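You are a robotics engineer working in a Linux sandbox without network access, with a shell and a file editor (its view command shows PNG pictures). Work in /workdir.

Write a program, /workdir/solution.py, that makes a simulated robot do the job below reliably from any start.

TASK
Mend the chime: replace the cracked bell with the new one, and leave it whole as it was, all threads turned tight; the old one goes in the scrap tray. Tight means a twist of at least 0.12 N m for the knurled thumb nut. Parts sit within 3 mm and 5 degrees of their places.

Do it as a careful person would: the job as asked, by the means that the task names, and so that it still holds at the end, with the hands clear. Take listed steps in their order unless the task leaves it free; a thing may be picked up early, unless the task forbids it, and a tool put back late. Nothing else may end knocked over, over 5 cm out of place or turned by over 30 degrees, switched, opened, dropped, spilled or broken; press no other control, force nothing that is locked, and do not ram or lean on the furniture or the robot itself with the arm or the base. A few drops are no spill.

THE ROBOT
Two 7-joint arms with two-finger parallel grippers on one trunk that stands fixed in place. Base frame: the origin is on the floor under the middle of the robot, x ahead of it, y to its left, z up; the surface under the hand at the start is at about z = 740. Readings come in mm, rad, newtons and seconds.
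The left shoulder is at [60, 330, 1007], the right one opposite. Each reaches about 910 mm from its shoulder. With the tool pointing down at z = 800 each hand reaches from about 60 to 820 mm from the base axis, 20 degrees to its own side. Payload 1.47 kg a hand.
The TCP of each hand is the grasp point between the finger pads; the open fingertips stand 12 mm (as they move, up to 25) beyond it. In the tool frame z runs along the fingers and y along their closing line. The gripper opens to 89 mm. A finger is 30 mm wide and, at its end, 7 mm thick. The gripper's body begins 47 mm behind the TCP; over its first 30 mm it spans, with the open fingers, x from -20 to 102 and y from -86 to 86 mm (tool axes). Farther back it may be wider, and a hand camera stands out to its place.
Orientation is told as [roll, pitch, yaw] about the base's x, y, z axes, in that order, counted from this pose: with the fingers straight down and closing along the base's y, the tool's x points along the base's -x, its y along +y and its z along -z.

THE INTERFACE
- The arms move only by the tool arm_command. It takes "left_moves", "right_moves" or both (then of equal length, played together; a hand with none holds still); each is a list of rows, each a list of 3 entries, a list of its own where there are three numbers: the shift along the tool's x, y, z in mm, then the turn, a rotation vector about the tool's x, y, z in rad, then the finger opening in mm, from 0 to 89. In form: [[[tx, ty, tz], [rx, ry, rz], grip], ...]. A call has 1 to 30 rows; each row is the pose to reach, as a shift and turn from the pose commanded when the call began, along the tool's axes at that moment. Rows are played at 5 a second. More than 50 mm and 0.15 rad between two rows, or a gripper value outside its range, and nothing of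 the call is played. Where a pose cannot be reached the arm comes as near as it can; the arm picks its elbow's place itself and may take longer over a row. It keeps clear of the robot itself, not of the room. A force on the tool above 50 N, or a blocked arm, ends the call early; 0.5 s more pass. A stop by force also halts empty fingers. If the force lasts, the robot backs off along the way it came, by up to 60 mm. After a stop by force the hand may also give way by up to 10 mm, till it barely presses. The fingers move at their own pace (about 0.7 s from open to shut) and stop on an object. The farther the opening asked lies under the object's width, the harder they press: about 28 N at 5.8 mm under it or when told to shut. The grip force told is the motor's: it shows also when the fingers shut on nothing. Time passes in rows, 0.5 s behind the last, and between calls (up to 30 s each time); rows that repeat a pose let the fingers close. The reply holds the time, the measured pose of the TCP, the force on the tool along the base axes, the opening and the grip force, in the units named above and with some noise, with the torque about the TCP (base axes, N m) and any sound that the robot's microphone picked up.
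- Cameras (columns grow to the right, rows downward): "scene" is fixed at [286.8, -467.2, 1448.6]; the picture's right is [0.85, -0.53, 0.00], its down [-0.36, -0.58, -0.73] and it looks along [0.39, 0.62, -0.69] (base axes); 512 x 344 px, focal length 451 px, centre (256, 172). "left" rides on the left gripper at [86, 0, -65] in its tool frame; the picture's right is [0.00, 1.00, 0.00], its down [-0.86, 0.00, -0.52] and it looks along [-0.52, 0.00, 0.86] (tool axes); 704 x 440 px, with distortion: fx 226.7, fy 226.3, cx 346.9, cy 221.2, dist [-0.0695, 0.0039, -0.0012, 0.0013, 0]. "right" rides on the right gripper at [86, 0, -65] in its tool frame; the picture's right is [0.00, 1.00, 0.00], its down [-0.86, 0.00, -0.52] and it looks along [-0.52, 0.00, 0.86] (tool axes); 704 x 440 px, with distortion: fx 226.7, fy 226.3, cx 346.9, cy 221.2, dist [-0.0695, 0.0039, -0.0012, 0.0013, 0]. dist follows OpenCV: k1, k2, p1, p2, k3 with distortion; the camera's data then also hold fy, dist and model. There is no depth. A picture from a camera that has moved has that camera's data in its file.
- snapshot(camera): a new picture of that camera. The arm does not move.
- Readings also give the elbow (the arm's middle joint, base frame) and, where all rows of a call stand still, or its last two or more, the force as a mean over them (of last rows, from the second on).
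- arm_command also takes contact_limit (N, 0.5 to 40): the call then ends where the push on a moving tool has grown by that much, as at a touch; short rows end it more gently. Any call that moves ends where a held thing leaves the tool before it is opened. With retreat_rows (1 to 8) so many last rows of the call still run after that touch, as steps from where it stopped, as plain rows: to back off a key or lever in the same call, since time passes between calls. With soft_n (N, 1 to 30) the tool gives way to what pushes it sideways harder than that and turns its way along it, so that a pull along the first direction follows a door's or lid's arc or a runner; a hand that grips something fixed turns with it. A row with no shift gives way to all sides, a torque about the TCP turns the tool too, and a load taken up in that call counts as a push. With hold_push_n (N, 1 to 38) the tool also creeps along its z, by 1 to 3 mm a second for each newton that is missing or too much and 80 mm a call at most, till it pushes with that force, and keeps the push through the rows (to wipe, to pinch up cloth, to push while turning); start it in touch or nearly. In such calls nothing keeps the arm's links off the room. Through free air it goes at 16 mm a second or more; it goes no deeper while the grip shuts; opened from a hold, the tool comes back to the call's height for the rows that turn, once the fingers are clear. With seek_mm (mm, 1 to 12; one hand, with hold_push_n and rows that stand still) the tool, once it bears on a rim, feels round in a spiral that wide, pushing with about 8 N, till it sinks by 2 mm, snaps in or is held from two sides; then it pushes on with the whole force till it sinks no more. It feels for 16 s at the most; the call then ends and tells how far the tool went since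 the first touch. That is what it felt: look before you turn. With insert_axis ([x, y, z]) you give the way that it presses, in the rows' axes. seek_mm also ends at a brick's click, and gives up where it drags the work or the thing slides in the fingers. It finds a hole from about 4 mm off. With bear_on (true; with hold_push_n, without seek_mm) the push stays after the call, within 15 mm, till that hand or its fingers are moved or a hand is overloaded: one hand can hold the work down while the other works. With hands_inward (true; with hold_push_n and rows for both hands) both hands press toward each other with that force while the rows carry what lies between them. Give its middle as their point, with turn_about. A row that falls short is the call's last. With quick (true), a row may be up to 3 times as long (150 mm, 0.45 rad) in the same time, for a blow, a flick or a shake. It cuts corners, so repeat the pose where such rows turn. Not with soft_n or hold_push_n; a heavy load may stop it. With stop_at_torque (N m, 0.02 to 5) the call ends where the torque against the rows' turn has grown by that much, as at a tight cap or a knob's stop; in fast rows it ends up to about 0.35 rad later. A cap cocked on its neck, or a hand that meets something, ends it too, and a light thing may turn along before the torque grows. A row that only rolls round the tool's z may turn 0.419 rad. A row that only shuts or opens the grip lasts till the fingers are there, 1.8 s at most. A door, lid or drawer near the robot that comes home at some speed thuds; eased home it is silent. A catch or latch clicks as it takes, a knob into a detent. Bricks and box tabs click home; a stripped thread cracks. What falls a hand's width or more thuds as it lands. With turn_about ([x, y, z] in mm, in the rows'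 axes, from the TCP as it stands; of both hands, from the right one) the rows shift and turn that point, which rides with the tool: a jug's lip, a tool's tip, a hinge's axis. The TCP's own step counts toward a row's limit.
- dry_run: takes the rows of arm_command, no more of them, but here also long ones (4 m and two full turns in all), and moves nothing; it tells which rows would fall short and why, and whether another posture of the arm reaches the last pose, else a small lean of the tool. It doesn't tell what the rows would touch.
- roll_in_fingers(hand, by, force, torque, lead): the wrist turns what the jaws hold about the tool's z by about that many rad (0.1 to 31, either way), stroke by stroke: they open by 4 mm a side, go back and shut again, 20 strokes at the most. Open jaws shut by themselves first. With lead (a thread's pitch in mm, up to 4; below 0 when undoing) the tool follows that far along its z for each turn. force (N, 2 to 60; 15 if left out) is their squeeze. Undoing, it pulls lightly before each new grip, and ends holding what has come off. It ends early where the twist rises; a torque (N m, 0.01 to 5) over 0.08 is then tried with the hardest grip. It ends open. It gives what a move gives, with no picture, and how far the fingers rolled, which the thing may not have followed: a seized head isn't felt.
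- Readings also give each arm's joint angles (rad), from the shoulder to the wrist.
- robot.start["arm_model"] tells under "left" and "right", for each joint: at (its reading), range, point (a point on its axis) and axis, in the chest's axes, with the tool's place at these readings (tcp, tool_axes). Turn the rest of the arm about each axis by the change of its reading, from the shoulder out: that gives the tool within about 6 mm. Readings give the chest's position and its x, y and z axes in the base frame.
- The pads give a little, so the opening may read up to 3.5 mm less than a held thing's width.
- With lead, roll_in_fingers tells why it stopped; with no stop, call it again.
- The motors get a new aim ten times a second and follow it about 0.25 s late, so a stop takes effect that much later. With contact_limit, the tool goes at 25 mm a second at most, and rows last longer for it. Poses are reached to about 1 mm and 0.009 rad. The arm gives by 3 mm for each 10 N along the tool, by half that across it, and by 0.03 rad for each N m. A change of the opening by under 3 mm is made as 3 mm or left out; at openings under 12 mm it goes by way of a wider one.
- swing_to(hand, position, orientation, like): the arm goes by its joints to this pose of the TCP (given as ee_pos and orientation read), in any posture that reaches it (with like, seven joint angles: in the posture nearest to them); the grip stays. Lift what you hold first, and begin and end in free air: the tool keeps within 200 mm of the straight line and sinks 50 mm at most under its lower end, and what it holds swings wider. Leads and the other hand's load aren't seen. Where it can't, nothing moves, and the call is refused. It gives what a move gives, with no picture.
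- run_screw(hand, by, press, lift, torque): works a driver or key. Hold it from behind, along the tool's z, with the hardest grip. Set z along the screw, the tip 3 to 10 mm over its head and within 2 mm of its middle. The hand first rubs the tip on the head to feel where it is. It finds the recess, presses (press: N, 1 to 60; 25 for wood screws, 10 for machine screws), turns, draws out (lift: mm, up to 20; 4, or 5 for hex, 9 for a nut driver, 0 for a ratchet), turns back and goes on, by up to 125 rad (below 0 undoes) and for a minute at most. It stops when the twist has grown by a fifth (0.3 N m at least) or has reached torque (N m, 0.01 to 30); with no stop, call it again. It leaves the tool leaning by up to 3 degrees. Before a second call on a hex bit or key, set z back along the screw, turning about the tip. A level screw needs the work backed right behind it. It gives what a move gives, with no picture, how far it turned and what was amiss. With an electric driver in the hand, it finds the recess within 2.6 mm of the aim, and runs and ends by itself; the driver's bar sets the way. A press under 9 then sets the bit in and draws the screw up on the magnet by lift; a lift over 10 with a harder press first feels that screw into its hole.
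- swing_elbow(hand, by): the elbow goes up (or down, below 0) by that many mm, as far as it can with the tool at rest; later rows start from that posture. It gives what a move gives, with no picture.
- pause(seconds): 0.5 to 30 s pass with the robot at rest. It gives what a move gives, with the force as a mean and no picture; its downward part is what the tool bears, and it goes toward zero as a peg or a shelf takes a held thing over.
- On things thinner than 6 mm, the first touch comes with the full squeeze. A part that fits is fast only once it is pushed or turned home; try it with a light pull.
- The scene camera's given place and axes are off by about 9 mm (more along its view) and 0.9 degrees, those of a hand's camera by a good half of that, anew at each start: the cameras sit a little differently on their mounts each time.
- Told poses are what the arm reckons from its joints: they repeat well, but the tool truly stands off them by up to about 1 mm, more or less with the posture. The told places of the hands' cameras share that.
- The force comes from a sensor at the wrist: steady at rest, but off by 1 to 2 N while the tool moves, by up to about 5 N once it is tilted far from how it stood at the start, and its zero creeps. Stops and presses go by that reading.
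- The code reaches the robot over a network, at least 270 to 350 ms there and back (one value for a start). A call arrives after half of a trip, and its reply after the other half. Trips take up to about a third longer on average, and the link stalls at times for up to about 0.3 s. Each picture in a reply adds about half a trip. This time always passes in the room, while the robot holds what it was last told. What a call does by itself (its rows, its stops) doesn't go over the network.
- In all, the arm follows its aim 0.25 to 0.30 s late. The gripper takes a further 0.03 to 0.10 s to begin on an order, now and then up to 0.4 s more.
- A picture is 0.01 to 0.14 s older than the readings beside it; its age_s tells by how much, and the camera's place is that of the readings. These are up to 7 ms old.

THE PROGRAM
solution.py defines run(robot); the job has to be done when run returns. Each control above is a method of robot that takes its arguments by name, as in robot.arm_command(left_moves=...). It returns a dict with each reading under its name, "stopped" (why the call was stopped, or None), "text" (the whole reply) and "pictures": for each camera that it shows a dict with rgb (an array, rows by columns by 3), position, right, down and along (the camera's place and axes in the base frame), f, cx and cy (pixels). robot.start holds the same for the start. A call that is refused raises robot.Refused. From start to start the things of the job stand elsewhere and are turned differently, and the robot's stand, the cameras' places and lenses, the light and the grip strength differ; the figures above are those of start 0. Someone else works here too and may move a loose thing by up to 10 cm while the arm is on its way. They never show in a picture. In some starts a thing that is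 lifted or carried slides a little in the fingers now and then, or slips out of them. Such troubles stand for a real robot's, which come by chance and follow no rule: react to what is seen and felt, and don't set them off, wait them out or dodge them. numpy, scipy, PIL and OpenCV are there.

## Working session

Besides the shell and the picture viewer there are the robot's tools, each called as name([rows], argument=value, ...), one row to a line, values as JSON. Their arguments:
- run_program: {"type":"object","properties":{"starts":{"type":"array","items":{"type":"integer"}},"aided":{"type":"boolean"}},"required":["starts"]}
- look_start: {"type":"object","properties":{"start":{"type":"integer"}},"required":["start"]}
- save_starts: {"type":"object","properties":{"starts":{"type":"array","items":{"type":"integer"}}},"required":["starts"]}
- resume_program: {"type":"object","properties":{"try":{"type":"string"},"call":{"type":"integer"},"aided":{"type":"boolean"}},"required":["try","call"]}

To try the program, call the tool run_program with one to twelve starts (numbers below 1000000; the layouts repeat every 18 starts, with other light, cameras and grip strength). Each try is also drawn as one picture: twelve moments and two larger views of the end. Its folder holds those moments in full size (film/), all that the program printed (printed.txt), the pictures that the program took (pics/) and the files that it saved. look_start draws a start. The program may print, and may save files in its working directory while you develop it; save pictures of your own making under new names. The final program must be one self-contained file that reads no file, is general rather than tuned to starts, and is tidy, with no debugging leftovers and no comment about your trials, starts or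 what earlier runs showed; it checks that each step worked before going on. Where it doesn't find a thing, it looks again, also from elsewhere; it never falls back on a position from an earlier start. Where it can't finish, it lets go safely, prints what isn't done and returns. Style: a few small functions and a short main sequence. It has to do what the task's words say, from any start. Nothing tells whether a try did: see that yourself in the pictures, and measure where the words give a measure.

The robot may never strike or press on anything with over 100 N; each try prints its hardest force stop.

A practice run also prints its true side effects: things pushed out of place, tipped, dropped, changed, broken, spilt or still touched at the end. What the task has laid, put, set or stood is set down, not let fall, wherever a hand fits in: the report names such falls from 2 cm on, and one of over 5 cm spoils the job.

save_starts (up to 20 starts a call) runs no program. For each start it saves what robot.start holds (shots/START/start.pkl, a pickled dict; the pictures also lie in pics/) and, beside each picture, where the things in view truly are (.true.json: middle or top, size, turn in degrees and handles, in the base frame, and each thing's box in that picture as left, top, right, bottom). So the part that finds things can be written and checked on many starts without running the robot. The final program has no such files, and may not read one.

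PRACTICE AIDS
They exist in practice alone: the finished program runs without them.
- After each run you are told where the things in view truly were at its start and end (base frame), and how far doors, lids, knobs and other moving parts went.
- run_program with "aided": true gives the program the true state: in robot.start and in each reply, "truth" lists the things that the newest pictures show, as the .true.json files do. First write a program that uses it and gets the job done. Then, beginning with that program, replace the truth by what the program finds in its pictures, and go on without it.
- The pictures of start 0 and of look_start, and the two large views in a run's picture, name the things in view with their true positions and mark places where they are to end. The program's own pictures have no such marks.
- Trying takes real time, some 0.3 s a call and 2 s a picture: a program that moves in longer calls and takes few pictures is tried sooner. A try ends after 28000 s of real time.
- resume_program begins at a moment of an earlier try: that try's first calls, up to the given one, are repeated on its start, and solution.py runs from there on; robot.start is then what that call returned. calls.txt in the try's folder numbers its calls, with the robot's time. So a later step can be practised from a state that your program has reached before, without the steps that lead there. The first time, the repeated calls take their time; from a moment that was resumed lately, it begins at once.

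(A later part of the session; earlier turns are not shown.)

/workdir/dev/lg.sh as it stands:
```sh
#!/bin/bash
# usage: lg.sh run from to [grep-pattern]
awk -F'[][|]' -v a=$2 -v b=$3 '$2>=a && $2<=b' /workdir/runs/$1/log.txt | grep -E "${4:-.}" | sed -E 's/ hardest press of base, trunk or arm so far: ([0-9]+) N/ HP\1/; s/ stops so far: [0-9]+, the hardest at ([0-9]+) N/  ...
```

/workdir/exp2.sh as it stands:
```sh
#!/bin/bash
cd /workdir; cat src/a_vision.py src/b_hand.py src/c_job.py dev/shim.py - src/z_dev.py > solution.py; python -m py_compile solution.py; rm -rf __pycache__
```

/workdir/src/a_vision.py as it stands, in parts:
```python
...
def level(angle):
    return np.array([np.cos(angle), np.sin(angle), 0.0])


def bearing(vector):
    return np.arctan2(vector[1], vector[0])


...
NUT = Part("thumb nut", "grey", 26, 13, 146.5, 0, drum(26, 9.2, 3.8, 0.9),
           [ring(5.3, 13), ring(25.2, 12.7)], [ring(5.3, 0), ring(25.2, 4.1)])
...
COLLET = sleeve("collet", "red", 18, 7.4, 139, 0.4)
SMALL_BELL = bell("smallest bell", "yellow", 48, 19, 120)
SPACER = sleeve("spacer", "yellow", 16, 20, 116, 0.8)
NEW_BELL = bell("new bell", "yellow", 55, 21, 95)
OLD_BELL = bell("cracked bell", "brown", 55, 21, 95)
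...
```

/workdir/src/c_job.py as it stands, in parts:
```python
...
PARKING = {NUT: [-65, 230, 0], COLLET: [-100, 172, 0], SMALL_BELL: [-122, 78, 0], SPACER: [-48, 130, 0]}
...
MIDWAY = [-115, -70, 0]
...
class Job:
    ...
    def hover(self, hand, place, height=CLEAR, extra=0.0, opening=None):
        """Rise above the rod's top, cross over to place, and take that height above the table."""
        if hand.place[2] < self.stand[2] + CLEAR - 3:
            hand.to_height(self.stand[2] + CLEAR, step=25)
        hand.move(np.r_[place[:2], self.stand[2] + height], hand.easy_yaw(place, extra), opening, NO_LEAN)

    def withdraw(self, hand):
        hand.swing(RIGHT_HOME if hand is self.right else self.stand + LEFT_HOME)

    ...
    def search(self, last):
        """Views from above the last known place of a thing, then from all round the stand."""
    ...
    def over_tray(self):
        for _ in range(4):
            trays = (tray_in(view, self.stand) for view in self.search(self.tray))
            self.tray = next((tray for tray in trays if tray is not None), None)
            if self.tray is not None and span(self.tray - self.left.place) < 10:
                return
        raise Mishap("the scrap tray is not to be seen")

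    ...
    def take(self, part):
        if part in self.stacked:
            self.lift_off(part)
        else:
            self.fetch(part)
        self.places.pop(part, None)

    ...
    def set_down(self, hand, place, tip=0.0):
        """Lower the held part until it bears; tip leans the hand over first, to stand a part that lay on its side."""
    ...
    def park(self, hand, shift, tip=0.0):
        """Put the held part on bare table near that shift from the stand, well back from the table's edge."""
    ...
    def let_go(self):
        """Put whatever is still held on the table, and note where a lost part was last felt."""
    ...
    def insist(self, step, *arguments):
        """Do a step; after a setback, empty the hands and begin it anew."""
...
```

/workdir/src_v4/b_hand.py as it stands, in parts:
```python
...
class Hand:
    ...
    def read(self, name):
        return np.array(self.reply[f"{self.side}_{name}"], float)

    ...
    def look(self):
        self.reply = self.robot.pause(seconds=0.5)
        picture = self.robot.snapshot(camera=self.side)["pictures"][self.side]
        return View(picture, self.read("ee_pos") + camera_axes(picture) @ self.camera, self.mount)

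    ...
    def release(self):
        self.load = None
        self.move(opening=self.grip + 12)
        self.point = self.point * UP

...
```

View /workdir/runs/055_start3002/film.png

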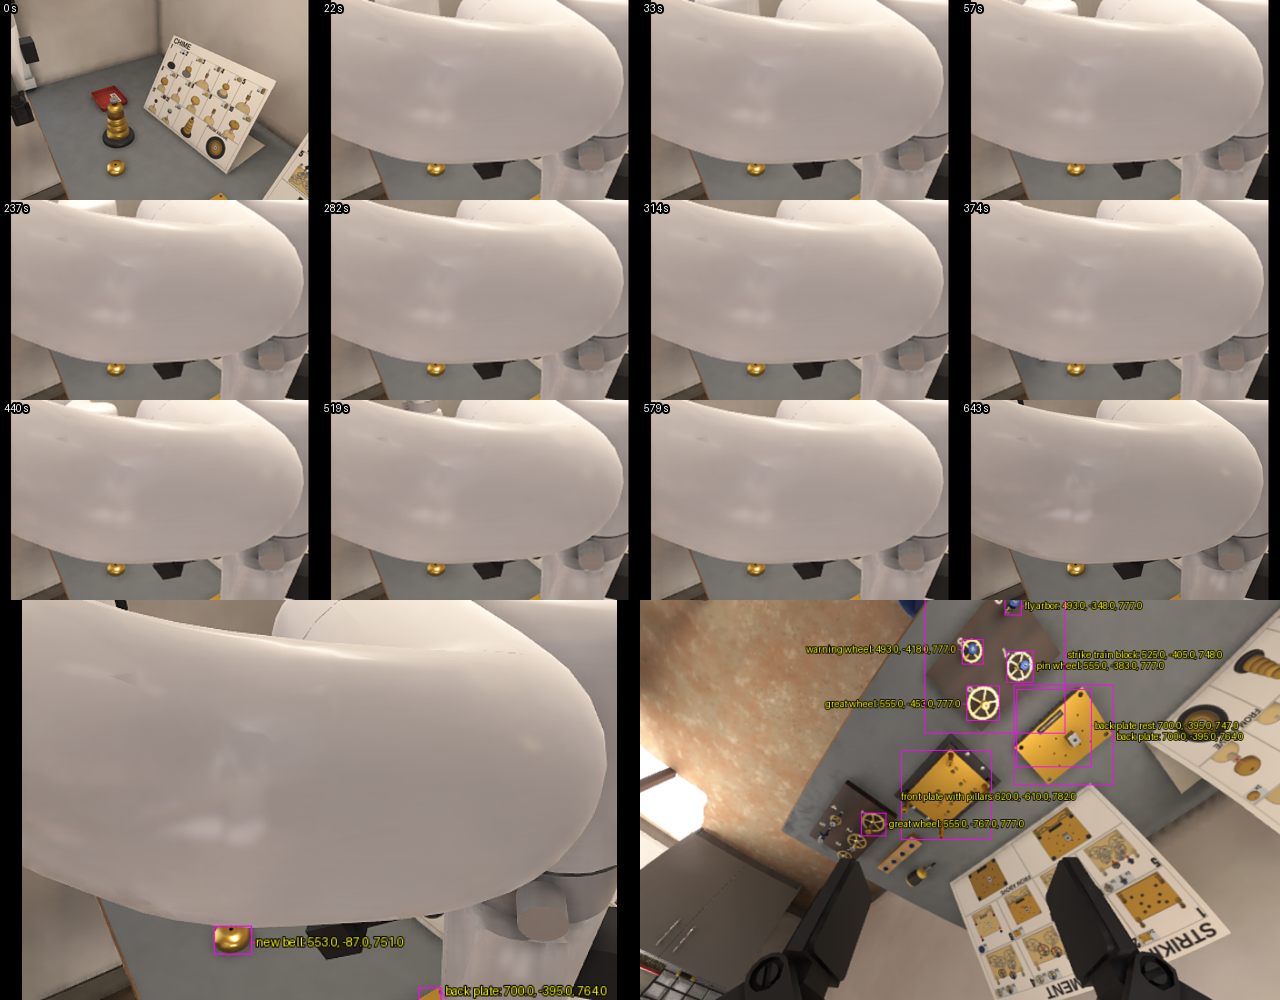

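```bash
cd /workdir && cat > dev/e_drop.py <<'EOF'
def run(robot):
    job = Job(robot); h = job.left
    rng = np.random.default_rng(int(robot.start['pictures']['left']['rgb'].sum()))
    def where(part):
        r = robot.snapshot(camera='left')
        key = {'thumb nut': 'thumb nut', 'collet': 'collet', 'spacer': 'spacer'}.get(part.name, part.name)
        return [((np.array(t['centre']) - job.stand).round(), t['tilt']) for t in r['truth'] if key in t['name']]
    def drop(part):
        job.take(part)
        way = level(bearing(np.array(PARKING.get(part, [-60, -140, 0] if part is NEW_BELL else [60, 220, 0]), float)))
        if part is NEW_BELL: job.hover(h, job.stand + 70 * way); far = rng.uniform(30, 55)
        else: far = rng.uniform(12, 48)
        job.hover(h, job.stand + far * way)
        h.release(); job.places[part] = job.stand + 110 * way
        job.hover(h, job.stand + 110 * way); h.look()
        print('DROPPED', part.name, f'at {far:.0f}', 'lies', where(part))
    def again(part):
        job.take(part); print('  GOT', part.name, 'call', _S['call'])
        if part is OLD_BELL: job.over_tray(); job.set_down(h, job.tray)
        else: job.park(h, PARKING.get(part, MIDWAY))
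    plan = [NUT, COLLET, SMALL_BELL] if rng.random() < 0.5 else [SMALL_BELL, SPACER, OLD_BELL, NEW_BELL]
    job.insist(job.survey)
    for part in (NUT, COLLET, SMALL_BELL, SPACER, OLD_BELL, NEW_BELL):
        try:
            if part in plan: job.insist(drop, part); n = _S['call']
            for k in range(4):
                try: job.let_go(); again(part); break
                except job.setbacks: pass
            else: print('  FAILED', part.name); break
        except job.setbacks as e: print('failed', e); break
        if part is plan[-1]: break
    job.let_go(); job.withdraw(h)
EOF
./exp2.sh < dev/e_drop.py
```

```text
(no output)
```

run_program(starts=[4000,4001,4002,4003,4004,4005,4006,4007], aided=true)

```text
start 4000: the program ran to its end; ended at 451 s after 147 calls; force stops 0; side effects: none; picture: runs/056_start4000/film.png
truly, at the start (base frame, mm): largest bell middle [620.0, 40.0, 773.0], turned -90.0 degrees; second largest bell middle [620.0, 40.0, 797.0], turned -90.0 degrees; middle bell middle [620.0, 40.0, 821.0], turned -90.0 degrees; new bell middle [466.0, -32.0, 751.0], turned 38.0 degrees; smallest bell middle [620.0, 40.0, 869.0], turned -90.0 degrees; red fibre collet middle [620.0, 40.0, 883.0], turned -90.0 degrees; knurled thumb nut middle [620.0, 40.0, 893.0], turned -90.0 degrees; cracked bell middle [620.0, 40.0, 845.0], turned -90.0 degrees; scrap top [680.0, 260.0, 744.0], turned -90.0 degrees; bell stand middle [620.0, 40.0, 820.0], turned -90.0 degrees; scrap tray middle [680.0, 260.0, 752.0], turned -90.0 degrees; fly arbor middle [493.0, -348.0, 777.0], turned -90.0 degrees
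truly, at the end (base frame, mm): largest bell middle [620.0, 40.0, 773.0], turned -90.0 degrees; second largest bell middle [620.0, 40.0, 797.0], turned -90.0 degrees; middle bell middle [620.0, 40.0, 821.0], turned -90.0 degrees; new bell middle [466.0, -32.0, 751.0], turned 38.0 degrees; smallest bell middle [620.0, 40.0, 869.0], turned -106.0 degrees; red fibre collet middle [620.0, 40.0, 883.0], turned -101.0 degrees; cracked bell middle [620.0, 40.0, 845.0], turned -90.0 degrees; scrap top [680.0, 260.0, 744.0], turned -90.0 degrees; great wheel middle [555.0, -453.0, 777.0], turned -90.0 degrees; warning wheel middle [493.0, -418.0, 777.0], turned -90.0 degrees; pin wheel middle [555.0, -383.0, 777.0], turned -90.0 degrees; front plate with pillars middle [620.0, -610.0, 782.0], turned -90.0 degrees; fly arbor middle [493.0, -348.0, 777.0], turned -90.0 degrees; strike train block middle [525.0, -405.0, 748.0], turned -90.0 degrees; scrap tray middle [680.0, 260.0, 752.0], turned -90.0 degrees; back plate middle [700.0, -395.0, 764.0], turned -90.0 degrees
DROPPED thumb nut at 42 lies [(array([-482.,   63., -688.]), 180)]
[81|322] mishap: the fingers missed the thumb nut
[112|385] mishap: the fingers missed the thumb nut
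[137|430] mishap: the thumb nut is not to be seen
[145|447] mishap: the fingers missed the thumb nut
  FAILED thumb nut

start 4001: the program ran to its end; ended at 447 s after 147 calls; force stops 0; side effects: wn nut on the floor; picture: runs/056_start4001/film.png
truly, at the start (base frame, mm): largest bell middle [620.0, 40.0, 773.0], turned -90.0 degrees; second largest bell middle [620.0, 40.0, 797.0], turned -90.0 degrees; middle bell middle [620.0, 40.0, 821.0], turned -90.0 degrees; new bell middle [594.0, -195.0, 751.0], turned 29.0 degrees; smallest bell middle [620.0, 40.0, 869.0], turned -90.0 degrees; red fibre collet middle [620.0, 40.0, 883.0], turned -90.0 degrees; knurled thumb nut middle [620.0, 40.0, 893.0], turned -90.0 degrees; cracked bell middle [620.0, 40.0, 845.0], turned -90.0 degrees; scrap top [680.0, 260.0, 744.0], turned -90.0 degrees; fly arbor middle [493.0, -348.0, 777.0], turned -90.0 degrees; warning wheel middle [493.0, -418.0, 777.0], turned -90.0 degrees; pin wheel middle [555.0, -383.0, 777.0], turned -90.0 degrees; bell stand middle [620.0, 40.0, 820.0], turned -90.0 degrees
truly, at the end (base frame, mm): largest bell middle [620.0, 40.0, 773.0], turned -90.0 degrees; second largest bell middle [620.0, 40.0, 797.0], turned -90.0 degrees; middle bell middle [620.0, 40.0, 821.0], turned -90.0 degrees; new bell middle [594.0, -195.0, 751.0], turned 29.0 degrees; smallest bell middle [620.0, 40.0, 869.0], turned -89.0 degrees; red fibre collet middle [620.0, 40.0, 883.0], turned -91.0 degrees; cracked bell middle [620.0, 40.0, 845.0], turned -90.0 degrees; scrap top [680.0, 260.0, 744.0], turned -90.0 degrees; great wheel middle [555.0, -453.0, 777.0], turned -90.0 degrees; warning wheel middle [493.0, -418.0,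 777.0], turned -90.0 degrees; pin wheel middle [555.0, -383.0, 777.0], turned -90.0 degrees; front plate with pillars middle [620.0, -610.0, 782.0], turned -90.0 degrees; fly arbor middle [493.0, -348.0, 777.0], turned -90.0 degrees; strike train block middle [525.0, -405.0, 748.0], turned -90.0 degrees; scrap tray middle [680.0, 260.0, 752.0], turned -90.0 degrees; back plate middle [700.0, -395.0, 764.0], turned -90.0 degrees
DROPPED thumb nut at 16 lies [(array([-487.,  327., -727.]), 90)]
[81|321] mishap: the fingers missed the thumb nut
[112|383] mishap: the fingers missed the thumb nut
[137|426] mishap: the thumb nut is not to be seen
[145|443] mishap: the fingers missed the thumb nut
  FAILED thumb nut

start 4002: the program ran to its end; ended at 651 s after 264 calls; force stops 0; side effects: none; picture: runs/056_start4002/film.png
truly, at the start (base frame, mm): largest bell middle [620.0, 40.0, 773.0], turned -90.0 degrees; second largest bell middle [620.0, 40.0, 797.0], turned -90.0 degrees; middle bell middle [620.0, 40.0, 821.0], turned -90.0 degrees; new bell middle [656.0, -148.0, 751.0], turned -47.0 degrees; smallest bell middle [620.0, 40.0, 869.0], turned -90.0 degrees; red fibre collet middle [620.0, 40.0, 883.0], turned -90.0 degrees; knurled thumb nut middle [620.0, 40.0, 893.0], turned -90.0 degrees; cracked bell middle [620.0, 40.0, 845.0], turned -90.0 degrees; scrap top [680.0, 260.0, 744.0], turned -90.0 degrees; fly arbor middle [493.0, -348.0, 777.0], turned -90.0 degrees; bell stand middle [620.0, 40.0, 820.0], turned -90.0 degrees; scrap tray middle [680.0, 260.0, 752.0], turned -90.0 degrees
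truly, at the end (base frame, mm): largest bell middle [620.0, 40.0, 773.0], turned -90.0 degrees; second largest bell middle [620.0, 40.0, 797.0], turned -90.0 degrees; middle bell middle [620.0, 40.0, 821.0], turned -90.0 degrees; new bell middle [656.0, -148.0, 751.0], turned -47.0 degrees; boxwood spacer middle [620.0, 40.0, 866.0], turned -89.0 degrees; red fibre collet middle [520.0, 211.0, 744.0], turned -50.0 degrees; knurled thumb nut middle [555.0, 270.0, 746.0], turned -12.0 degrees; cracked bell middle [620.0, 40.0, 845.0], turned -90.0 degrees; scrap top [680.0, 260.0, 744.0], turned -90.0 degrees; great wheel middle [555.0, -453.0, 777.0], turned -90.0 degrees; warning wheel middle [493.0, -418.0, 777.0], turned -90.0 degrees; pin wheel middle [555.0, -383.0, 777.0], turned -90.0 degrees; front plate with pillars middle [620.0, -610.0, 782.0], turned -90.0 degrees; fly arbor middle [493.0, -348.0, 777.0], turned -90.0 degrees; strike train block middle [525.0, -405.0, 748.0], turned -90.0 degrees; scrap tray middle [680.0, 260.0, 752.0], turned -90.0 degrees
DROPPED thumb nut at 37 lies [(array([-47., 173.,   6.]), 180)]
  GOT thumb nut call 113
DROPPED collet at 32 lies [(array([-153.,  -44.,    4.]), 180)]
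  GOT collet call 164
DROPPED smallest bell at 41 lies [(array([-272., -249., -731.]), 180)]
[217|561] mishap: the smallest bell is not to be seen
[227|582] mishap: the fingers missed the smallest bell
[252|624] mishap: the smallest bell is not to be seen
[262|646] mishap: the fingers missed the smallest bell
  FAILED smallest bell

start 4003: the program ran to its end; ended at 1101 s after 521 calls; force stops 0; side effects: none; picture: runs/056_start4003/film.png
truly, at the start (base frame, mm): largest bell middle [620.0, 40.0, 773.0], turned -90.0 degrees; second largest bell middle [620.0, 40.0, 797.0], turned -90.0 degrees; middle bell middle [620.0, 40.0, 821.0], turned -90.0 degrees; new bell middle [664.0, -154.0, 751.0], turned 123.0 degrees; smallest bell middle [620.0, 40.0, 869.0], turned -90.0 degrees; red fibre collet middle [620.0, 40.0, 883.0], turned -90.0 degrees; knurled thumb nut middle [620.0, 40.0, 893.0], turned -90.0 degrees; cracked bell middle [620.0, 40.0, 845.0], turned -90.0 degrees; scrap top [680.0, 260.0, 744.0], turned -90.0 degrees; fly arbor middle [493.0, -348.0, 777.0], turned -90.0 degrees
truly, at the end (base frame, mm): largest bell middle [620.0, 40.0, 773.0], turned -90.0 degrees; second largest bell middle [620.0, 40.0, 797.0], turned -90.0 degrees; new bell middle [504.0, -32.0, 751.0], turned 152.0 degrees; boxwood spacer middle [572.0, 170.0, 750.0], turned -37.0 degrees; smallest bell middle [498.0, 117.0, 749.0], turned -146.0 degrees; red fibre collet middle [520.0, 212.0, 744.0], turned -104.0 degrees; knurled thumb nut middle [556.0, 271.0, 746.0], turned 33.0 degrees; cracked bell middle [683.0, 261.0, 755.0], turned -120.0 degrees; scrap top [680.0, 260.0, 744.0], turned -90.0 degrees; great wheel middle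 [555.0, -453.0, 777.0], turned -90.0 degrees; warning wheel middle [493.0, -418.0, 777.0], turned -90.0 degrees; pin wheel middle [555.0, -383.0, 777.0], turned -90.0 degrees; front plate with pillars middle [620.0, -610.0, 782.0], turned -90.0 degrees; fly arbor middle [493.0, -348.0, 777.0], turned -90.0 degrees; strike train block middle [525.0, -405.0, 748.0], turned -90.0 degrees; scrap tray middle [680.0, 260.0, 752.0], turned -90.0 degrees
  GOT thumb nut call 47
[48|256] mishap: stopped in row 19 (left hand): the held thing left the tool; the commanded pose is now the measured one
  GOT thumb nut call 72
  GOT collet call 95
DROPPED smallest bell at 30 lies [(array([-167.,   42.,    9.]), 180)]
  GOT smallest bell call 185
DROPPED spacer at 48 lies [(array([-18.,  46.,  23.]), 3)]
  GOT spacer call 280
DROPPED cracked bell at 23 lies [(array([48., 64., 11.]), 180)]
  GOT cracked bell call 345
DROPPED new bell at 37 lies [(array([ -50., -110.,   11.]), 180)]
[485|1041] mishap: the new bell is no longer there
  GOT new bell call 508

start 4004: the program ran to its end; ended at 1014 s after 469 calls; force stops 0; side effects: wn bell5 on the floor; picture: runs/056_start4004/film.png
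truly, at the start (base frame, mm): largest bell middle [670.0, -10.0, 773.0], turned -90.0 degrees; second largest bell middle [670.0, -10.0, 797.0], turned -90.0 degrees; middle bell middle [670.0, -10.0, 821.0], turned -90.0 degrees; new bell middle [638.0, -199.0, 751.0], turned 130.0 degrees; smallest bell middle [670.0, -10.0, 869.0], turned -90.0 degrees; knurled thumb nut middle [670.0, -10.0, 893.0], turned -90.0 degrees; cracked bell middle [670.0, -10.0, 845.0], turned -90.0 degrees; scrap top [730.0, 210.0, 744.0], turned -90.0 degrees; fly arbor middle [543.0, -398.0, 777.0], turned -90.0 degrees
truly, at the end (base frame, mm): largest bell middle [670.0, -10.0, 773.0], turned -90.0 degrees; second largest bell middle [670.0, -10.0, 797.0], turned -90.0 degrees; middle bell middle [670.0, -10.0, 821.0], turned -90.0 degrees; new bell middle [556.0, 15.0, 751.0], turned 166.0 degrees; boxwood spacer middle [670.0, -10.0, 866.0], turned -93.0 degrees; red fibre collet middle [570.0, 162.0, 744.0], turned -80.0 degrees; knurled thumb nut middle [604.0, 219.0, 746.0], turned 112.0 degrees; cracked bell middle [670.0, -10.0, 845.0], turned -90.0 degrees; scrap top [730.0, 210.0, 744.0], turned -90.0 degrees; warning wheel middle [543.0, -468.0, 777.0], turned -90.0 degrees; great wheel middle [605.0, -503.0, 777.0], turned -90.0 degrees; pin wheel middle [605.0, -433.0, 777.0], turned -90.0 degrees; fly arbor middle [543.0, -398.0, 777.0], turned -90.0 degrees; strike train block middle [575.0, -455.0, 748.0], turned -90.0 degrees; front plate with pillars middle [670.0, -660.0, 782.0], turned -90.0 degrees; scrap tray middle [730.0, 210.0, 752.0], turned -90.0 degrees
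  GOT thumb nut call 42
  GOT collet call 66
[89|330] mishap: stopped in row 2 (left hand): the held thing left the tool; the commanded pose is now the measured one
[114|370] mishap: the smallest bell is not to be seen
[124|390] mishap: the fingers missed the smallest bell
[149|429] mishap: the smallest bell is not to be seen
[159|449] mishap: the fingers missed the smallest bell
[230|574] mishap: the smallest bell is no longer there
[253|613] mishap: the smallest bell is not to be seen
[261|631] mishap: the fingers missed the smallest bell
[294|694] mishap: the new bell is no longer there
[318|737] mishap: the smallest bell is no longer there
[361|810] mishap: the fingers missed the smallest bell
[397|876] mishap: the smallest bell is no longer there
[422|918] mishap: the smallest bell is not to be seen
[432|938] mishap: the fingers missed the smallest bell
[467|1005] mishap: the smallest bell is no longer there
failed the smallest bell is no longer there

start 4005: the program ran to its end; ended at 756 s after 302 calls; force stops 0; side effects: none; picture: runs/056_start4005/film.png
truly, at the start (base frame, mm): largest bell middle [720.0, 90.0, 773.0], turned -90.0 degrees; second largest bell middle [720.0, 90.0, 797.0], turned -90.0 degrees; middle bell middle [720.0, 90.0, 821.0], turned -90.0 degrees; new bell middle [571.0, -147.0, 751.0], turned 105.0 degrees; smallest bell middle [720.0, 90.0, 869.0], turned -90.0 degrees; knurled thumb nut middle [720.0, 90.0, 893.0], turned -90.0 degrees; cracked bell middle [720.0, 90.0, 845.0], turned -90.0 degrees; scrap top [780.0, 310.0, 744.0], turned -90.0 degrees
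truly, at the end (base frame, mm): largest bell middle [720.0, 90.0, 773.0], turned -90.0 degrees; second largest bell middle [720.0, 90.0, 797.0], turned -90.0 degrees; middle bell middle [720.0, 90.0, 821.0], turned -90.0 degrees; new bell middle [571.0, -147.0, 751.0], turned 105.0 degrees; boxwood spacer middle [738.0, 230.0, 747.0], turned 98.0 degrees; smallest bell middle [598.0, 167.0, 749.0], turned 93.0 degrees; red fibre collet middle [620.0, 262.0, 744.0], turned -77.0 degrees; knurled thumb nut middle [655.0, 320.0, 746.0], turned 102.0 degrees; cracked bell middle [720.0, 90.0, 845.0], turned -90.0 degrees; scrap top [781.0, 310.0, 744.0], turned -90.0 degrees; warning wheel middle [593.0, -368.0, 777.0], turned -90.0 degrees; great wheel middle [655.0, -403.0, 777.0], turned -90.0 degrees; front plate with pillars middle [720.0, -560.0, 782.0], turned -90.0 degrees; pin wheel middle [655.0, -333.0, 777.0], turned -90.0 degrees; fly arbor middle [593.0, -298.0, 777.0], turned -90.0 degrees; scrap tray middle [781.0, 310.0, 752.0], turned -90.0 degrees
  GOT thumb nut call 45
  GOT collet call 69
DROPPED smallest bell at 39 lies [(array([-94.,  66.,   8.]), 180)]
  GOT smallest bell call 158
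DROPPED spacer at 41 lies [(array([ 18., 141.,   6.]), 90)]
[215|577] mishap: the hand met something at the spacer
[241|625] mishap: the spacer is not to be seen
[250|646] mishap: the fingers missed the spacer
[300|751] mishap: the hand met something at the spacer
  FAILED spacer

start 4006: the program crashed; ended at 508 s after 175 calls; force stops 0; side effects: none; picture: runs/056_start4006/film.png
truly, at the start (base frame, mm): largest bell middle [670.0, -10.0, 773.0], turned -90.0 degrees; second largest bell middle [670.0, -10.0, 797.0], turned -90.0 degrees; middle bell middle [670.0, -10.0, 821.0], turned -90.0 degrees; new bell middle [606.0, -181.0, 751.0], turned -55.0 degrees; smallest bell middle [670.0, -10.0, 869.0], turned -90.0 degrees; red fibre collet middle [670.0, -10.0, 883.0], turned -90.0 degrees; knurled thumb nut middle [670.0, -10.0, 893.0], turned -90.0 degrees; cracked bell middle [670.0, -10.0, 845.0], turned -90.0 degrees; scrap top [730.0, 210.0, 744.0], turned -90.0 degrees; fly arbor middle [543.0, -398.0, 777.0], turned -90.0 degrees
truly, at the end (base frame, mm): largest bell middle [670.0, -10.0, 773.0], turned -90.0 degrees; second largest bell middle [670.0, -10.0, 797.0], turned -90.0 degrees; middle bell middle [670.0, -10.0, 821.0], turned -90.0 degrees; new bell middle [606.0, -181.0, 751.0], turned -55.0 degrees; smallest bell middle [670.0, -10.0, 869.0], turned -89.0 degrees; red fibre collet middle [670.0, -10.0, 883.0], turned -89.0 degrees; knurled thumb nut middle [610.0, 303.0, 746.0], turned -136.0 degrees; cracked bell middle [670.0, -10.0, 845.0], turned -90.0 degrees; scrap top [730.0, 210.0, 744.0], turned -90.0 degrees; scrap tray middle [730.0, 210.0, 752.0], turned -90.0 degrees; bell stand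 middle [670.0, -10.0, 820.0], turned -90.0 degrees; warning wheel middle [543.0, -468.0, 777.0], turned -90.0 degrees; great wheel middle [605.0, -503.0, 777.0], turned -90.0 degrees; pin wheel middle [605.0, -433.0, 777.0], turned -90.0 degrees; fly arbor middle [543.0, -398.0, 777.0], turned -90.0 degrees; strike train block middle [575.0, -455.0, 748.0], turned -90.0 degrees
DROPPED thumb nut at 24 lies [(array([-19.,  86.,   7.]), 0)]
  GOT thumb nut call 74
[76|311] mishap: stopped in row 20 (left hand): the held thing left the tool; the commanded pose is now the measured one
  GOT thumb nut call 150
[159|480] mishap: stopped in row 2 (left hand): the arm was blocked (forearm on something outside); the commanded pose is now the measured one
[160|481] mishap: stopped in row 3 (left hand): the arm was blocked; the commanded pose is now the measured one
[174|506] mishap: the thumb nut is no longer there
  FAILED thumb nut
[175|508] mishap: stopped in row 3 (left hand): the arm was blocked; the commanded pose is now the measured one
Traceback (most recent call last):
  File "solution.py", line 1024, in run
    _run(_Proxy(robot))
    ~~~~^^^^^^^^^^^^^^^
  File "solution.py", line 971, in run
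    job.let_go(); job.withdraw(h)
                  ~~~~~~~~~~~~^^^
  File "solution.py", line 490, in withdraw
    hand.swing(RIGHT_HOME if hand is self.right else self.stand + LEFT_HOME)
    ~~~~~~~~~~^^^^^^^^^^^^^^^^^^^^^^^^^^^^^^^^^^^^^^^^^^^^^^^^^^^^^^^^^^^^^^
  File "solution.py", line 396, in swing
    self.to_height(970, step=25)
    ~~~~~~~~~~~~~~^^^^^^^^^^^^^^
  File "solution.py", line 381, in to_height
    return self.move(np.r_[self.place[:2], z], **how)
           ~~~~~~~~~^^^^^^^^^^^^^^^^^^^^^^^^^^^^^^^^^
  File "solution.py", line 374, in move
    raise Mishap(stopped or f"the {self.side} hand did not get to its place")
<run_path>.Mishap: stopped in row 3 (left hand): the arm was blocked; the commanded pose is now the measured one

start 4007: the program ran to its end; ended at 470 s after 164 calls; force stops 0; side effects: wn bell5 on the floor; picture: runs/056_start4007/film.png
truly, at the start (base frame, mm): largest bell middle [670.0, 90.0, 773.0], turned -90.0 degrees; second largest bell middle [670.0, 90.0, 797.0], turned -90.0 degrees; middle bell middle [670.0, 90.0, 821.0], turned -90.0 degrees; new bell middle [657.0, -20.0, 751.0], turned 135.0 degrees; smallest bell middle [670.0, 90.0, 869.0], turned -90.0 degrees; red fibre collet middle [670.0, 90.0, 883.0], turned -90.0 degrees; knurled thumb nut middle [670.0, 90.0, 893.0], turned -90.0 degrees; cracked bell middle [670.0, 90.0, 845.0], turned -90.0 degrees; scrap top [730.0, 310.0, 744.0], turned -90.0 degrees; fly arbor middle [543.0, -298.0, 777.0], turned -90.0 degrees; warning wheel middle [543.0, -368.0, 777.0], turned -90.0 degrees; pin wheel middle [605.0, -333.0, 777.0], turned -90.0 degrees; bell stand middle [670.0, 90.0, 820.0], turned -90.0 degrees
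truly, at the end (base frame, mm): largest bell middle [670.0, 90.0, 773.0], turned -90.0 degrees; second largest bell middle [670.0, 90.0, 797.0], turned -90.0 degrees; middle bell middle [670.0, 90.0, 821.0], turned -90.0 degrees; new bell middle [657.0, -20.0, 751.0], turned 135.0 degrees; boxwood spacer middle [670.0, 90.0, 866.0], turned -90.0 degrees; red fibre collet middle [569.0, 262.0, 744.0], turned -77.0 degrees; knurled thumb nut middle [606.0, 320.0, 746.0], turned 108.0 degrees; cracked bell middle [670.0, 90.0, 845.0], turned -90.0 degrees; scrap top [730.0, 310.0, 744.0], turned -90.0 degrees; great wheel middle [605.0, -403.0, 777.0], turned -90.0 degrees; warning wheel middle [543.0, -368.0, 777.0], turned -90.0 degrees; front plate with pillars middle [670.0, -560.0, 782.0], turned -90.0 degrees; pin wheel middle [605.0, -333.0, 777.0], turned -90.0 degrees; scrap tray middle [730.0, 310.0, 752.0], turned -90.0 degrees; strike train block middle [575.0, -355.0, 748.0], turned -90.0 degrees; great wheel middle [605.0, -717.0, 777.0], turned -90.0 degrees
  GOT thumb nut call 43
  GOT collet call 67
DROPPED smallest bell at 47 lies [(array([-479.,  254., -730.]), 180)]
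[119|383] mishap: the smallest bell is not to be seen
[127|402] mishap: the fingers missed the smallest bell
[152|444] mishap: the smallest bell is not to be seen
[162|465] mishap: the fingers missed the smallest bell
  FAILED smallest bell
```

```bash
cd /workdir && W=230 dev/lg.sh 056_start4006 74 176 'mv|MISHAP|DESC|pic' | grep -v 'search>' | cut -c1-230 | tail -75
```

```text
[76|311] MISHAP again>park>hover>move row20: the held thing left the tool
[77|313] mv l let_go>release [628.1 146.6 938.3] [0. 0.01 2.6 ] F [0.8 0.1 -0.2] w 37.9 gf 0.1 el 283
[84|327] mv l again>take>fetch>pick_up>_descend>descend>hover [612.8 215.9 937.7] [0. 0. 0.24] F [0.9 0.1 0.2] w 42.0 gf 0.0 el 334
[86|328] pic 19 again>take>fetch>pick_up>_descend>descend>grasp_yaw>look new bell[606, -181, 751]t0 knurled t[614, 214, 753]t90
[87|330] mv l again>take>fetch>pick_up>_descend>descend>hover [612.8 215.6 937.6] [0. 0. 0.24] F [0.8 0. 0.2] w 42.0 gf 0.1 el 334
[88|335] mv l again>take>fetch>pick_up>_descend>descend>lower_to [612.7 215. 854.6] [0. 0. 0.24] F [1. 0.3 -0.3] w 42.0 gf 0.0 el 337
[90|336] pic 20 again>take>fetch>pick_up>_descend>descend>look new bell[606, -181, 751]t0 knurled t[614, 214, 753]t90
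[91|340] mv l again>take>fetch>pick_up>_descend>descend>lower_to [613.8 213.6 799.6] [0. 0. 0.24] F [0.5 0.2 0.1] w 42.0 gf 0.0 el 337
[93|342] pic 21 again>take>fetch>pick_up>_descend>descend>look new bell[606, -181, 751]t0 knurled t[614, 214, 753]t90
[93|342] DESCENDED thumb nut [614.56 212.35 739.46] [-0.4 0.92 0. ]
[94|345] mv l again>take>fetch>pick_up>_descend>descend>hover [613.9 212.6 938. ] [0. 0. 0.24] F [0.5 0.1 -0.3] w 42.0 gf 0.1 el 334
[95|346] mv l again>take>fetch>pick_up>_descend>descend>hover [604.6 210.1 937.2] [0. 0. 0.24] F [0.5 0.5 0. ] w 42.0 gf 0.0 el 333
[97|347] pic 22 again>take>fetch>pick_up>_descend>descend>grasp_yaw>look new bell[606, -181, 751]t0 knurled t[614, 214, 753]t90
[98|353] mv l again>take>fetch>pick_up>_descend>descend>hover [624.2 209.5 937.9] [-0. 0. 2.81] F [0.8 0.1 0.1] w 42.0 gf 0.1 el 305
[99|358] mv l again>take>fetch>pick_up>_descend>descend>hover [610.3 221.9 937.5] [0. -0. -1.16] F [1. 0.6 0.2] w 42.0 gf 0.1 el 287
[100|362] mv l again>take>fetch>pick_up>_descend>descend>lower_to [610.4 221.5 854.5] [0. -0. -1.17] F [0.5 0.5 -0.2] w 42.0 gf 0.1 el 279
[102|363] pic 23 again>take>fetch>pick_up>_descend>descend>look new bell[606, -181, 751]t0 knurled t[614, 214, 753]t90
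[103|368] mv l again>take>fetch>pick_up>_descend>descend>lower_to [609.6 218.8 799.5] [0. -0. -1.17] F [0.5 0.4 0.2] w 42.0 gf 0.0 el 271
[105|369] pic 24 again>take>fetch>pick_up>_descend>descend>look new bell[606, -181, 751]t0 knurled t[614, 214, 753]t90
[105|369] DESCENDED thumb nut [614.06 213.99 739.46] [-0.62 0.79 0. ]
[106|373] mv l again>take>fetch>pick_up>grasp>lower_to [610.6 223.3 765.6] [0. -0. -1.17] F [0.7 0.4 -0.1] w 42.0 gf 0.2 el 268
[108|374] pic 25 again>take>fetch>pick_up>grasp>look new bell[606, -181, 751]t0 knurled t[614, 214, 753]t90
[109|376] mv l again>take>fetch>pick_up>grasp>settle [610.6 223.4 765.7] [0. -0. -1.17] F [0.5 0.4 0. ] w 42.0 gf 0.0 el 268
[110|377] mv l again>take>fetch>pick_up>grasp>settle [609.1 222.6 765.7] [0. -0. -1.17] F [0.8 0.5 0.1] w 42.0 gf 0.2 el 268
[111|378] mv l again>take>fetch>pick_up>grasp>settle [610.6 223.3 765.5] [0. -0. -1.17] F [0.4 0.7 -0.2] w 42.0 gf 0.0 el 268
[112|380] mv l again>take>fetch>pick_up>grasp>shut_on [610.6 223.3 765.7] [0. -0. -1.17] F [0.2 0.7 0.2] w 26.9 gf 23.8 el 268
[113|383] mv l again>take>fetch>park>hover [610.3 223.7 939.3] [0. -0. -1.17] F [0.3 0.4 -0.2] w 26.9 gf 24.0 el 287
[114|388] mv l again>take>fetch>park>hover [601.3 98.4 938.6] [0. -0. 3.02] F [0.6 0.3 -0.6] w 26.9 gf 23.9 el 274
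[115|392] mv l again>take>fetch>park>hover [561.8 -23.3 939.2] [0. 0. 0.92] F [0.6 0.4 -0.1] w 26.9 gf 24.2 el 257
[116|396] mv l again>take>fetch>park>hover [545. -76.5 938.7] [0. 0. -0.24] F [0.6 0.4 -0.2] w 26.9 gf 23.8 el 244
[118|397] pic 26 again>take>fetch>park>look new bell[606, -181, 751]t0
[119|403] mv l again>take>fetch>park>hover [562.3 -87.3 939.1] [0. 0. 2.46] F [0.6 0.2 -0.4] w 26.9 gf 23.7 el 200
[120|407] mv l again>take>fetch>park>set_down [540. -68.2 800. ] [0.01 1.15 2.46] F [1.4 0.9 -0.1] w 26.9 gf 23.4 el 133
[121|414] mv l again>take>fetch>park>set_down [539.8 -68.3 764.6] [0.01 1.15 2.46] F [1.6 0.7 -0.2] w 26.9 gf 23.7 el 122
[122|415] mv l again>take>fetch>park>set_down [539.5 -68.4 764. ] [0.01 1.15 2.46] F [1.8 0.6 0.7] w 26.9 gf 23.5 el 122 row4: touch
[123|417] mv l again>take>fetch>park>set_down>release [539.5 -68.4 763.9] [0.01 1.15 2.46] F [1.5 0.7 0.2] w 37.7 gf 0.1 el 122
[124|418] mv l again>take>fetch>park>set_down [539.4 -68.3 794.6] [-0.01 1.15 2.44] F [1.6 1. 0.4] w 37.7 gf 0.1 el 131
[126|419] pic 27 again>take>fetch>park>set_down>look new bell[606, -181, 751]t0 knurled t[543, -73, 746]t0
[132|433] mv l again>take>fetch>pick_up>_descend>descend>hover [542.1 -71.4 937.7] [0. -0. -0.24] F [0.5 0.1 -0.2] w 41.5 gf 0.0 el 258
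[134|434] pic 29 again>take>fetch>pick_up>_descend>descend>grasp_yaw>look new bell[606, -181, 751]t0 knurled t[543, -73, 746]t0
[135|436] mv l again>take>fetch>pick_up>_descend>descend>hover [542.1 -71.5 937.5] [0. -0. -0.24] F [0.5 0.1 -0.1] w 41.5 gf 0.1 el 258
[136|440] mv l again>take>fetch>pick_up>_descend>descend>lower_to [542.4 -71.9 854.6] [0. -0. -0.24] F [0. 0.7 0.1] w 41.5 gf 0.1 el 258
[138|442] pic 30 again>take>fetch>pick_up>_descend>descend>look new bell[606, -181, 751]t0 knurled t[543, -73, 746]t0
[139|446] mv l again>take>fetch>pick_up>_descend>descend>lower_to [542.2 -72. 799.1] [0. -0. -0.24] F [0. 0.2 0. ] w 41.5 gf 0.1 el 253
[141|448] pic 31 again>take>fetch>pick_up>_descend>descend>look new bell[606, -181, 751]t0 knurled t[543, -73, 746]t0
[141|448] DESCENDED thumb nut [542.59 -72.06 739.46] [0. 0. 1.]
[142|451] mv l again>take>fetch>pick_up>grasp>lower_to [542.5 -71.6 765.5] [0. -0. -0.24] F [0. 0.6 0.2] w 41.5 gf 0.0 el 249
[144|452] pic 32 again>take>fetch>pick_up>grasp>look new bell[606, -181, 751]t0 knurled t[543, -73, 746]t0
[145|454] mv l again>take>fetch>pick_up>grasp>settle [542.5 -71.6 765.5] [0. -0. -0.24] F [0.1 0.5 0.2] w 41.5 gf 0.0 el 249
[146|456] mv l again>take>fetch>pick_up>grasp>settle [543.6 -71.8 765.5] [0. -0. -0.24] F [-0.1 0.6 0.4] w 41.5 gf 0.1 el 248
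[147|457] mv l again>take>fetch>pick_up>grasp>settle [542.6 -71.6 765.4] [0. -0. -0.24] F [-0.1 0.5 0.4] w 41.5 gf 0.0 el 249
[148|458] mv l again>take>fetch>pick_up>grasp>shut_on [542.6 -71.6 765.3] [0. -0. -0.24] F [0. 0.5 0.2] w 25.9 gf 24.4 el 249
[150|460] pic 33 again>take>fetch>note_hold>look new bell[606, -181, 751]t0 knurled t[543, -72, 747]t1
[151|463] mv l again>park>hover [541.3 -72.5 938.4] [0. -0. -0.24] F [0.2 0.6 -0.1] w 25.9 gf 23.8 el 256
[152|467] mv l again>park>hover [603.2 220.8 938.5] [0. -0. 0.25] F [0.3 0.5 -0.3] w 25.9 gf 23.7 el 361
[154|468] pic 34 again>park>look new bell[606, -181, 751]t0
[155|470] mv l again>park>hover [603.1 220.4 938.4] [0. -0. 0.25] F [0.3 0.3 -0.4] w 25.9 gf 23.5 el 361
[156|472] mv l again>park>set_down [604.5 220. 787.2] [0. -0.01 0.25] F [0.3 0.4 -0.1] w 25.9 gf 23.8 el 372 the left forearm leant on something, up to 24 N
[157|477] mv l again>park>set_down [604.9 218.9 766.7] [0. -0.01 0.25] F [0. 0.3 -0.1] w 25.9 gf 23.8 el 372 the left forearm leant on something, up to 24 N row22: touch
[158|478] mv l again>park>set_down>release [603.9 215.7 766.6] [-0.01 -0. 0.24] F [0. 0.5 0.1] w 37.7 gf 0.0 el 373 the left forearm leant on something, up to 32 N HP32
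[159|480] mv l again>park>set_down [602. 212.4 770.7] [-0.01 0. 0.24] F [0.3 0.5 -0.1] w 37.7 gf 0.1 el 372 the left forearm leant on something, up to 43 N HP42 stops so far: 1 row2: the arm was blocked (forearm on something outsi
[159|480] MISHAP again>park>set_down>to_height>move row2: the arm was blocked (forearm on something outside)
[165|491] mv l again>take>fetch>pick_up>_descend>descend>hover [603.5 219.5 937.4] [0. -0. 0.25] F [0.2 0.2 0.4] w 41.5 gf 0.0 el 359 HP42 stops so far: 2
[166|492] mv l again>take>fetch>pick_up>_descend>descend>grasp_yaw>look [603.5 219.3 937.4] [0. -0. 0.25] F [0.3 0.3 0.4] w 41.5 gf 0.1 el 359 HP42 stops so far: 2
[167|492] pic 36 again>take>fetch>pick_up>_descend>descend>grasp_yaw>look new bell[606, -181, 751]t0 knurled t[606, 218, 746]t0
[168|494] mv l again>take>fetch>pick_up>_descend>descend>hover [603.5 219.3 937.4] [0. -0. 0.25] F [0.3 0.1 0.5] w 41.5 gf 0.2 el 359 HP42 stops so far: 2
[169|499] mv l again>take>fetch>pick_up>_descend>descend>lower_to [603.9 219.6 854. ] [0. 0. 0.25] F [0. 0.4 0.4] w 41.5 gf 0.0 el 366 HP42 stops so far: 2
[170|500] mv l again>take>fetch>pick_up>_descend>descend>look [604. 219.6 854.4] [0. -0. 0.25] F [-0.1 0.4 0.3] w 41.5 gf 0.0 el 366 HP42 stops so far: 2
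[171|500] pic 37 again>take>fetch>pick_up>_descend>descend>look new bell[606, -181, 751]t0 knurled t[606, 218, 746]t0
[172|504] mv l again>take>fetch>pick_up>_descend>descend>lower_to [604.7 218. 800.8] [0. -0. 0.25] F [0.5 0.3 0.4] w 41.5 gf 0.1 el 372 the left forearm leant on something, up to 18 N HP42 stops so far: 2
[173|506] mv l again>take>fetch>pick_up>_descend>descend>look [604.6 217.9 800.7] [0. -0. 0.25] F [0.4 0.2 0.6] w 41.5 gf 0.1 el 372 the left forearm leant on something, up to 19 N HP42 stops so far: 2
[174|506] pic 38 again>take>fetch>pick_up>_descend>descend>look new bell[606, -181, 751]t0 knurled t[610, 303, 746]t0
[174|506] MISHAP again>take>fetch>pick_up>_descend>descend the thumb nut is no longer there
[175|508] mv l withdraw>swing [603.1 216.9 811.4] [0. -0. 0.25] F [0.6 0.6 0.5] w 41.5 gf 0.0 el 372 the left forearm leant on something, up to 30 N HP42 stops so far: 3 row3: the arm was blocked
[175|508] MISHAP withdraw>swing>to_height>move row3: the arm was blocked
```

```bash
cd /workdir && W=200 dev/lg.sh 056_start4004 82 92 'mv|MISHAP|DESC' ; echo; W=200 dev/lg.sh 056_start4005 183 302 'DESC|MISHAP|lower_to|descend>hover' | tail -30; echo;  W=200 dev/lg.sh 056_start4003 44 49 'mv|MISHAP'
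```

```text
[82|320] mv l drop>take>lift_off>settle [670.2 -9.5 884.2] [0. -0. -0.06] F [0.1 -0.1 0.4] w 63.9 gf 0.1 el 225
[83|321] mv l drop>take>lift_off>settle [670.2 -9.5 884.2] [0. -0. -0.06] F [0.1 -0.2 0.5] w 63.9 gf 0.1 el 225
[84|322] mv l drop>take>lift_off>settle [669.2 -10.2 883.2] [0. -0. -0.06] F [0.3 -0.1 0.2] w 63.9 gf 0.1 el 225
[85|324] mv l drop>take>lift_off>shut_on [669.5 -10.5 883. ] [0.01 -0. -0.06] F [0.3 0.1 0.2] w 47.9 gf 27.7 el 224
[88|329] mv l drop>take>lift_off [669.2 -10.6 935.8] [-0.01 -0.02 -0.06] F [0.4 -0.1 -0.5] w 47.9 gf 27.7 el 218
[89|330] mv l drop>hover [643.5 6.2 935.8] [-0. -0.01 -0.06] F [0.2 -0.1 0.1] w 15.0 gf 3.4 el 251 row2: the held thing left the tool
[89|330] MISHAP drop>hover>move row2: the held thing left the tool
[90|332] mv l let_go>release [643.6 6.3 935.9] [-0. -0.01 -0.06] F [0.1 -0.3 0.2] w 60.5 gf 0.1 el 251 heard: thud, thud
[91|333] mv l drop>take>fetch>locate>search>hover [644.3 5.8 935.8] [-0. -0.01 -0.06] F [0.2 0. 0. ] w 59.8 gf 0.0 el 250

[201|542] DESCENDED spacer [737.77 227.59 740.86] [1. -0.02 0. ]
[202|546] mv l again>take>fetch>pick_up>_descend>descend>hover [736.9 229. 938.8] [0. 0.01 -1.78] F [-0.3 -0.2 -0.1] w 32.0 gf 0.1 el 262
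[203|551] mv l again>take>fetch>pick_up>_descend>descend>hover [739.8 215.2 939.1] [-0. 0. 1.96] F [-0.3 -0.2 -0.1] w 32.0 gf 0.1 el 278
[204|554] mv l again>take>fetch>pick_up>_descend>descend>hover [727.7 224.5 938.8] [0. -0. 0.3] F [-0.1 -0.3 -0.3] w 32.0 gf 0.1 el 301
[207|561] mv l again>take>fetch>pick_up>_descend>descend>hover [746.8 224.3 939.6] [-0. 0.01 2.86] F [0.3 -0.6 -0.1] w 32.0 gf 0.0 el 280
[208|563] mv l again>take>fetch>pick_up>_descend>descend>hover [747.4 227.6 939. ] [-0. 0.01 3.12] F [-0.2 -0.1 -0.3] w 32.0 gf 0.1 el 280
[209|567] mv l again>take>fetch>pick_up>_descend>descend>lower_to [747.6 227.3 855.8] [-0. 0. 3.12] F [-0.3 -0.2 -0.1] w 32.0 gf 0.1 el 265
[212|573] mv l again>take>fetch>pick_up>_descend>descend>lower_to [747.4 228.5 801. ] [-0. 0.01 3.12] F [-0.3 -0.2 -0.1] w 32.0 gf 0.1 el 263
[214|574] DESCENDED spacer [738.76 228.61 740.86] [0.99 0.12 0. ]
[215|577] mv l again>take>fetch>pick_up>grasp>lower_to [748.4 229. 790. ] [-0. 0. 3.12] F [-0.4 -0.4 0.9] w 32.0 gf 0.1 el 263 row4: touch
[215|577] MISHAP again>take>fetch>pick_up>grasp>lower_to the hand met something at the spacer
[241|625] MISHAP again>take>fetch>locate the spacer is not to be seen
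[246|640] mv l again>take>lift_off>lower_to [720.4 88.7 882.3] [0.01 0. 0.1 ] F [-0.2 -0.2 -0.3] w 32.0 gf 0.1 el 247
[250|646] MISHAP again>take>lift_off>shut_on the fingers missed the spacer
[276|696] mv l again>take>fetch>pick_up>_descend>descend>hover [707.2 175.6 968.1] [0. -0. 1.31] F [-0.4 -0.2 -0.3] w 32.0 gf 0.2 el 282
[277|699] mv l again>take>fetch>pick_up>_descend>descend>hover [736.9 228.3 938.9] [0.01 0. 0.31] F [-0.4 -0.1 -0.4] w 32.0 gf 0.0 el 306
[280|706] mv l again>take>fetch>pick_up>_descend>descend>hover [737.1 228.2 938.7] [0. -0. 2.85] F [-0.3 0. -0.4] w 32.0 gf 0.0 el 284
[281|710] mv l again>take>fetch>pick_up>_descend>descend>hover [736.9 228.5 938.8] [0. 0. -1.77] F [-0.5 0. -0.6] w 32.0 gf 0.0 el 270
[282|714] mv l again>take>fetch>pick_up>_descend>descend>lower_to [737.1 229.1 855.4] [0. 0. -1.77] F [-0.5 0. -0.2] w 32.0 gf 0.0 el 255
[285|720] mv l again>take>fetch>pick_up>_descend>descend>lower_to [736.8 228.6 800.5] [0. 0. -1.78] F [-0.4 0. -0.3] w 32.0 gf 0.0 el 251
[287|721] DESCENDED spacer [737.7 229.25 740.86] [0.99 0.13 0. ]
[288|724] mv l again>take>fetch>pick_up>_descend>descend>hover [736.4 229.2 938.6] [0. 0. -1.77] F [-0.6 -0.1 -0.3] w 32.0 gf 0.1 el 267
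[289|729] mv l again>take>fetch>pick_up>_descend>descend>hover [740.5 216. 938.9] [0. -0. 1.96] F [-0.2 0.1 -0.8] w 32.0 gf 0.2 el 285
[290|733] mv l again>take>fetch>pick_up>_descend>descend>hover [727.6 225.6 938.1] [0. 0. 0.31] F [-0.3 -0.1 -0.4] w 32.0 gf 0.1 el 307
[293|736] mv l again>take>fetch>pick_up>_descend>descend>hover [727.1 227.4 938.6] [0.01 0. 0.14] F [-0.4 -0.1 -0.3] w 32.0 gf 0.0 el 310
[294|741] mv l again>take>fetch>pick_up>_descend>descend>lower_to [727. 227.6 855.5] [0. 0. 0.14] F [-0.4 0. -0.2] w 32.0 gf 0.1 el 315
[297|746] mv l again>take>fetch>pick_up>_descend>descend>lower_to [726.4 227.4 800.5] [0. 0. 0.14] F [-0.3 0. -0.4] w 32.0 gf 0.1 el 316
[299|748] DESCENDED spacer [737. 228.69 740.86] [0.99 0.16 0. ]
[300|751] mv l again>take>fetch>pick_up>grasp>lower_to [726.7 227.3 789.8] [0.01 0. 0.14] F [-0.4 -0.1 0.2] w 32.0 gf 0.2 el 316 row4: touch
[300|751] MISHAP again>take>fetch>pick_up>grasp>lower_to the hand met something at the spacer

[44|249] mv l again>take>lift_off>unscrew>shut_on [620.2 39.6 923.8] [-0. -0. -0.73] F [-0.1 0.3 -0.3] w 25.9 gf 22.7 el 206
[47|252] mv l again>take>lift_off [620.1 39. 938.8] [-0. -0. -0.73] F [-0.1 0.3 -0.4] w 25.9 gf 22.7 el 208
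[48|256] mv l again>park>hover [594.9 125.2 939.2] [0. 0. -2.69] F [-0.3 0.4 0.3] w 0.0 gf 19.4 el 271 heard: thud row19: the held thing left the tool
[48|256] MISHAP again>park>hover>move row19: the held thing left the tool
[49|258] mv l let_go>release [595. 125.3 939.3] [0. 0. -2.69] F [-0.3 0.3 0.2] w 38.0 gf 0.0 el 271
```

```bash
cd /workdir && grep -l "leant" runs/*/log.txt | tr '\n' ' '; echo; python - <<'EOF'
import re,glob,collections
rows=[]
for f in sorted(glob.glob('runs/0[3-5]*/log.txt')):
    t=open(f).read()
    m=re.search(r'mv l \S*lift_off>settle \[\s*([-\d.]+)\s+([-\d.]+)',t)
    if not m: continue
    sx,sy=float(m[1]),float(m[2])
    best=(0,)
    for l in t.split('\n'):
        k=re.match(r'\[(\d+)\|\d+\] mv l (\S+) \[\s*([-\d.]+)\s+([-\d.]+)\s+([-\d.]+)\s*\].* el (-?\d+)',l)
        if k and int(k[1])>3 and int(k[6])>best[0]: best=(int(k[6]),k[1],k[2][-40:],float(k[3]),float(k[4]),float(k[5]),'leant' in l)
    rows.append((round(sy,-1),round(sx,-1),best,f.split('/')[1]))
for r in sorted(rows,key=lambda r:(r[0],-r[2][0])):
    if r[0]<0 or r[2][0]>400: print(r)
EOF
ls runs/056_start4006/film
```

```text
runs/056_start4006/log.txt 
00_0s.png
01_16s.png
02_33s.png
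03_44s.png
04_61s.png
05_209s.png
06_271s.png
07_302s.png
08_357s.png
09_397s.png
10_467s.png
11_508s.png
```

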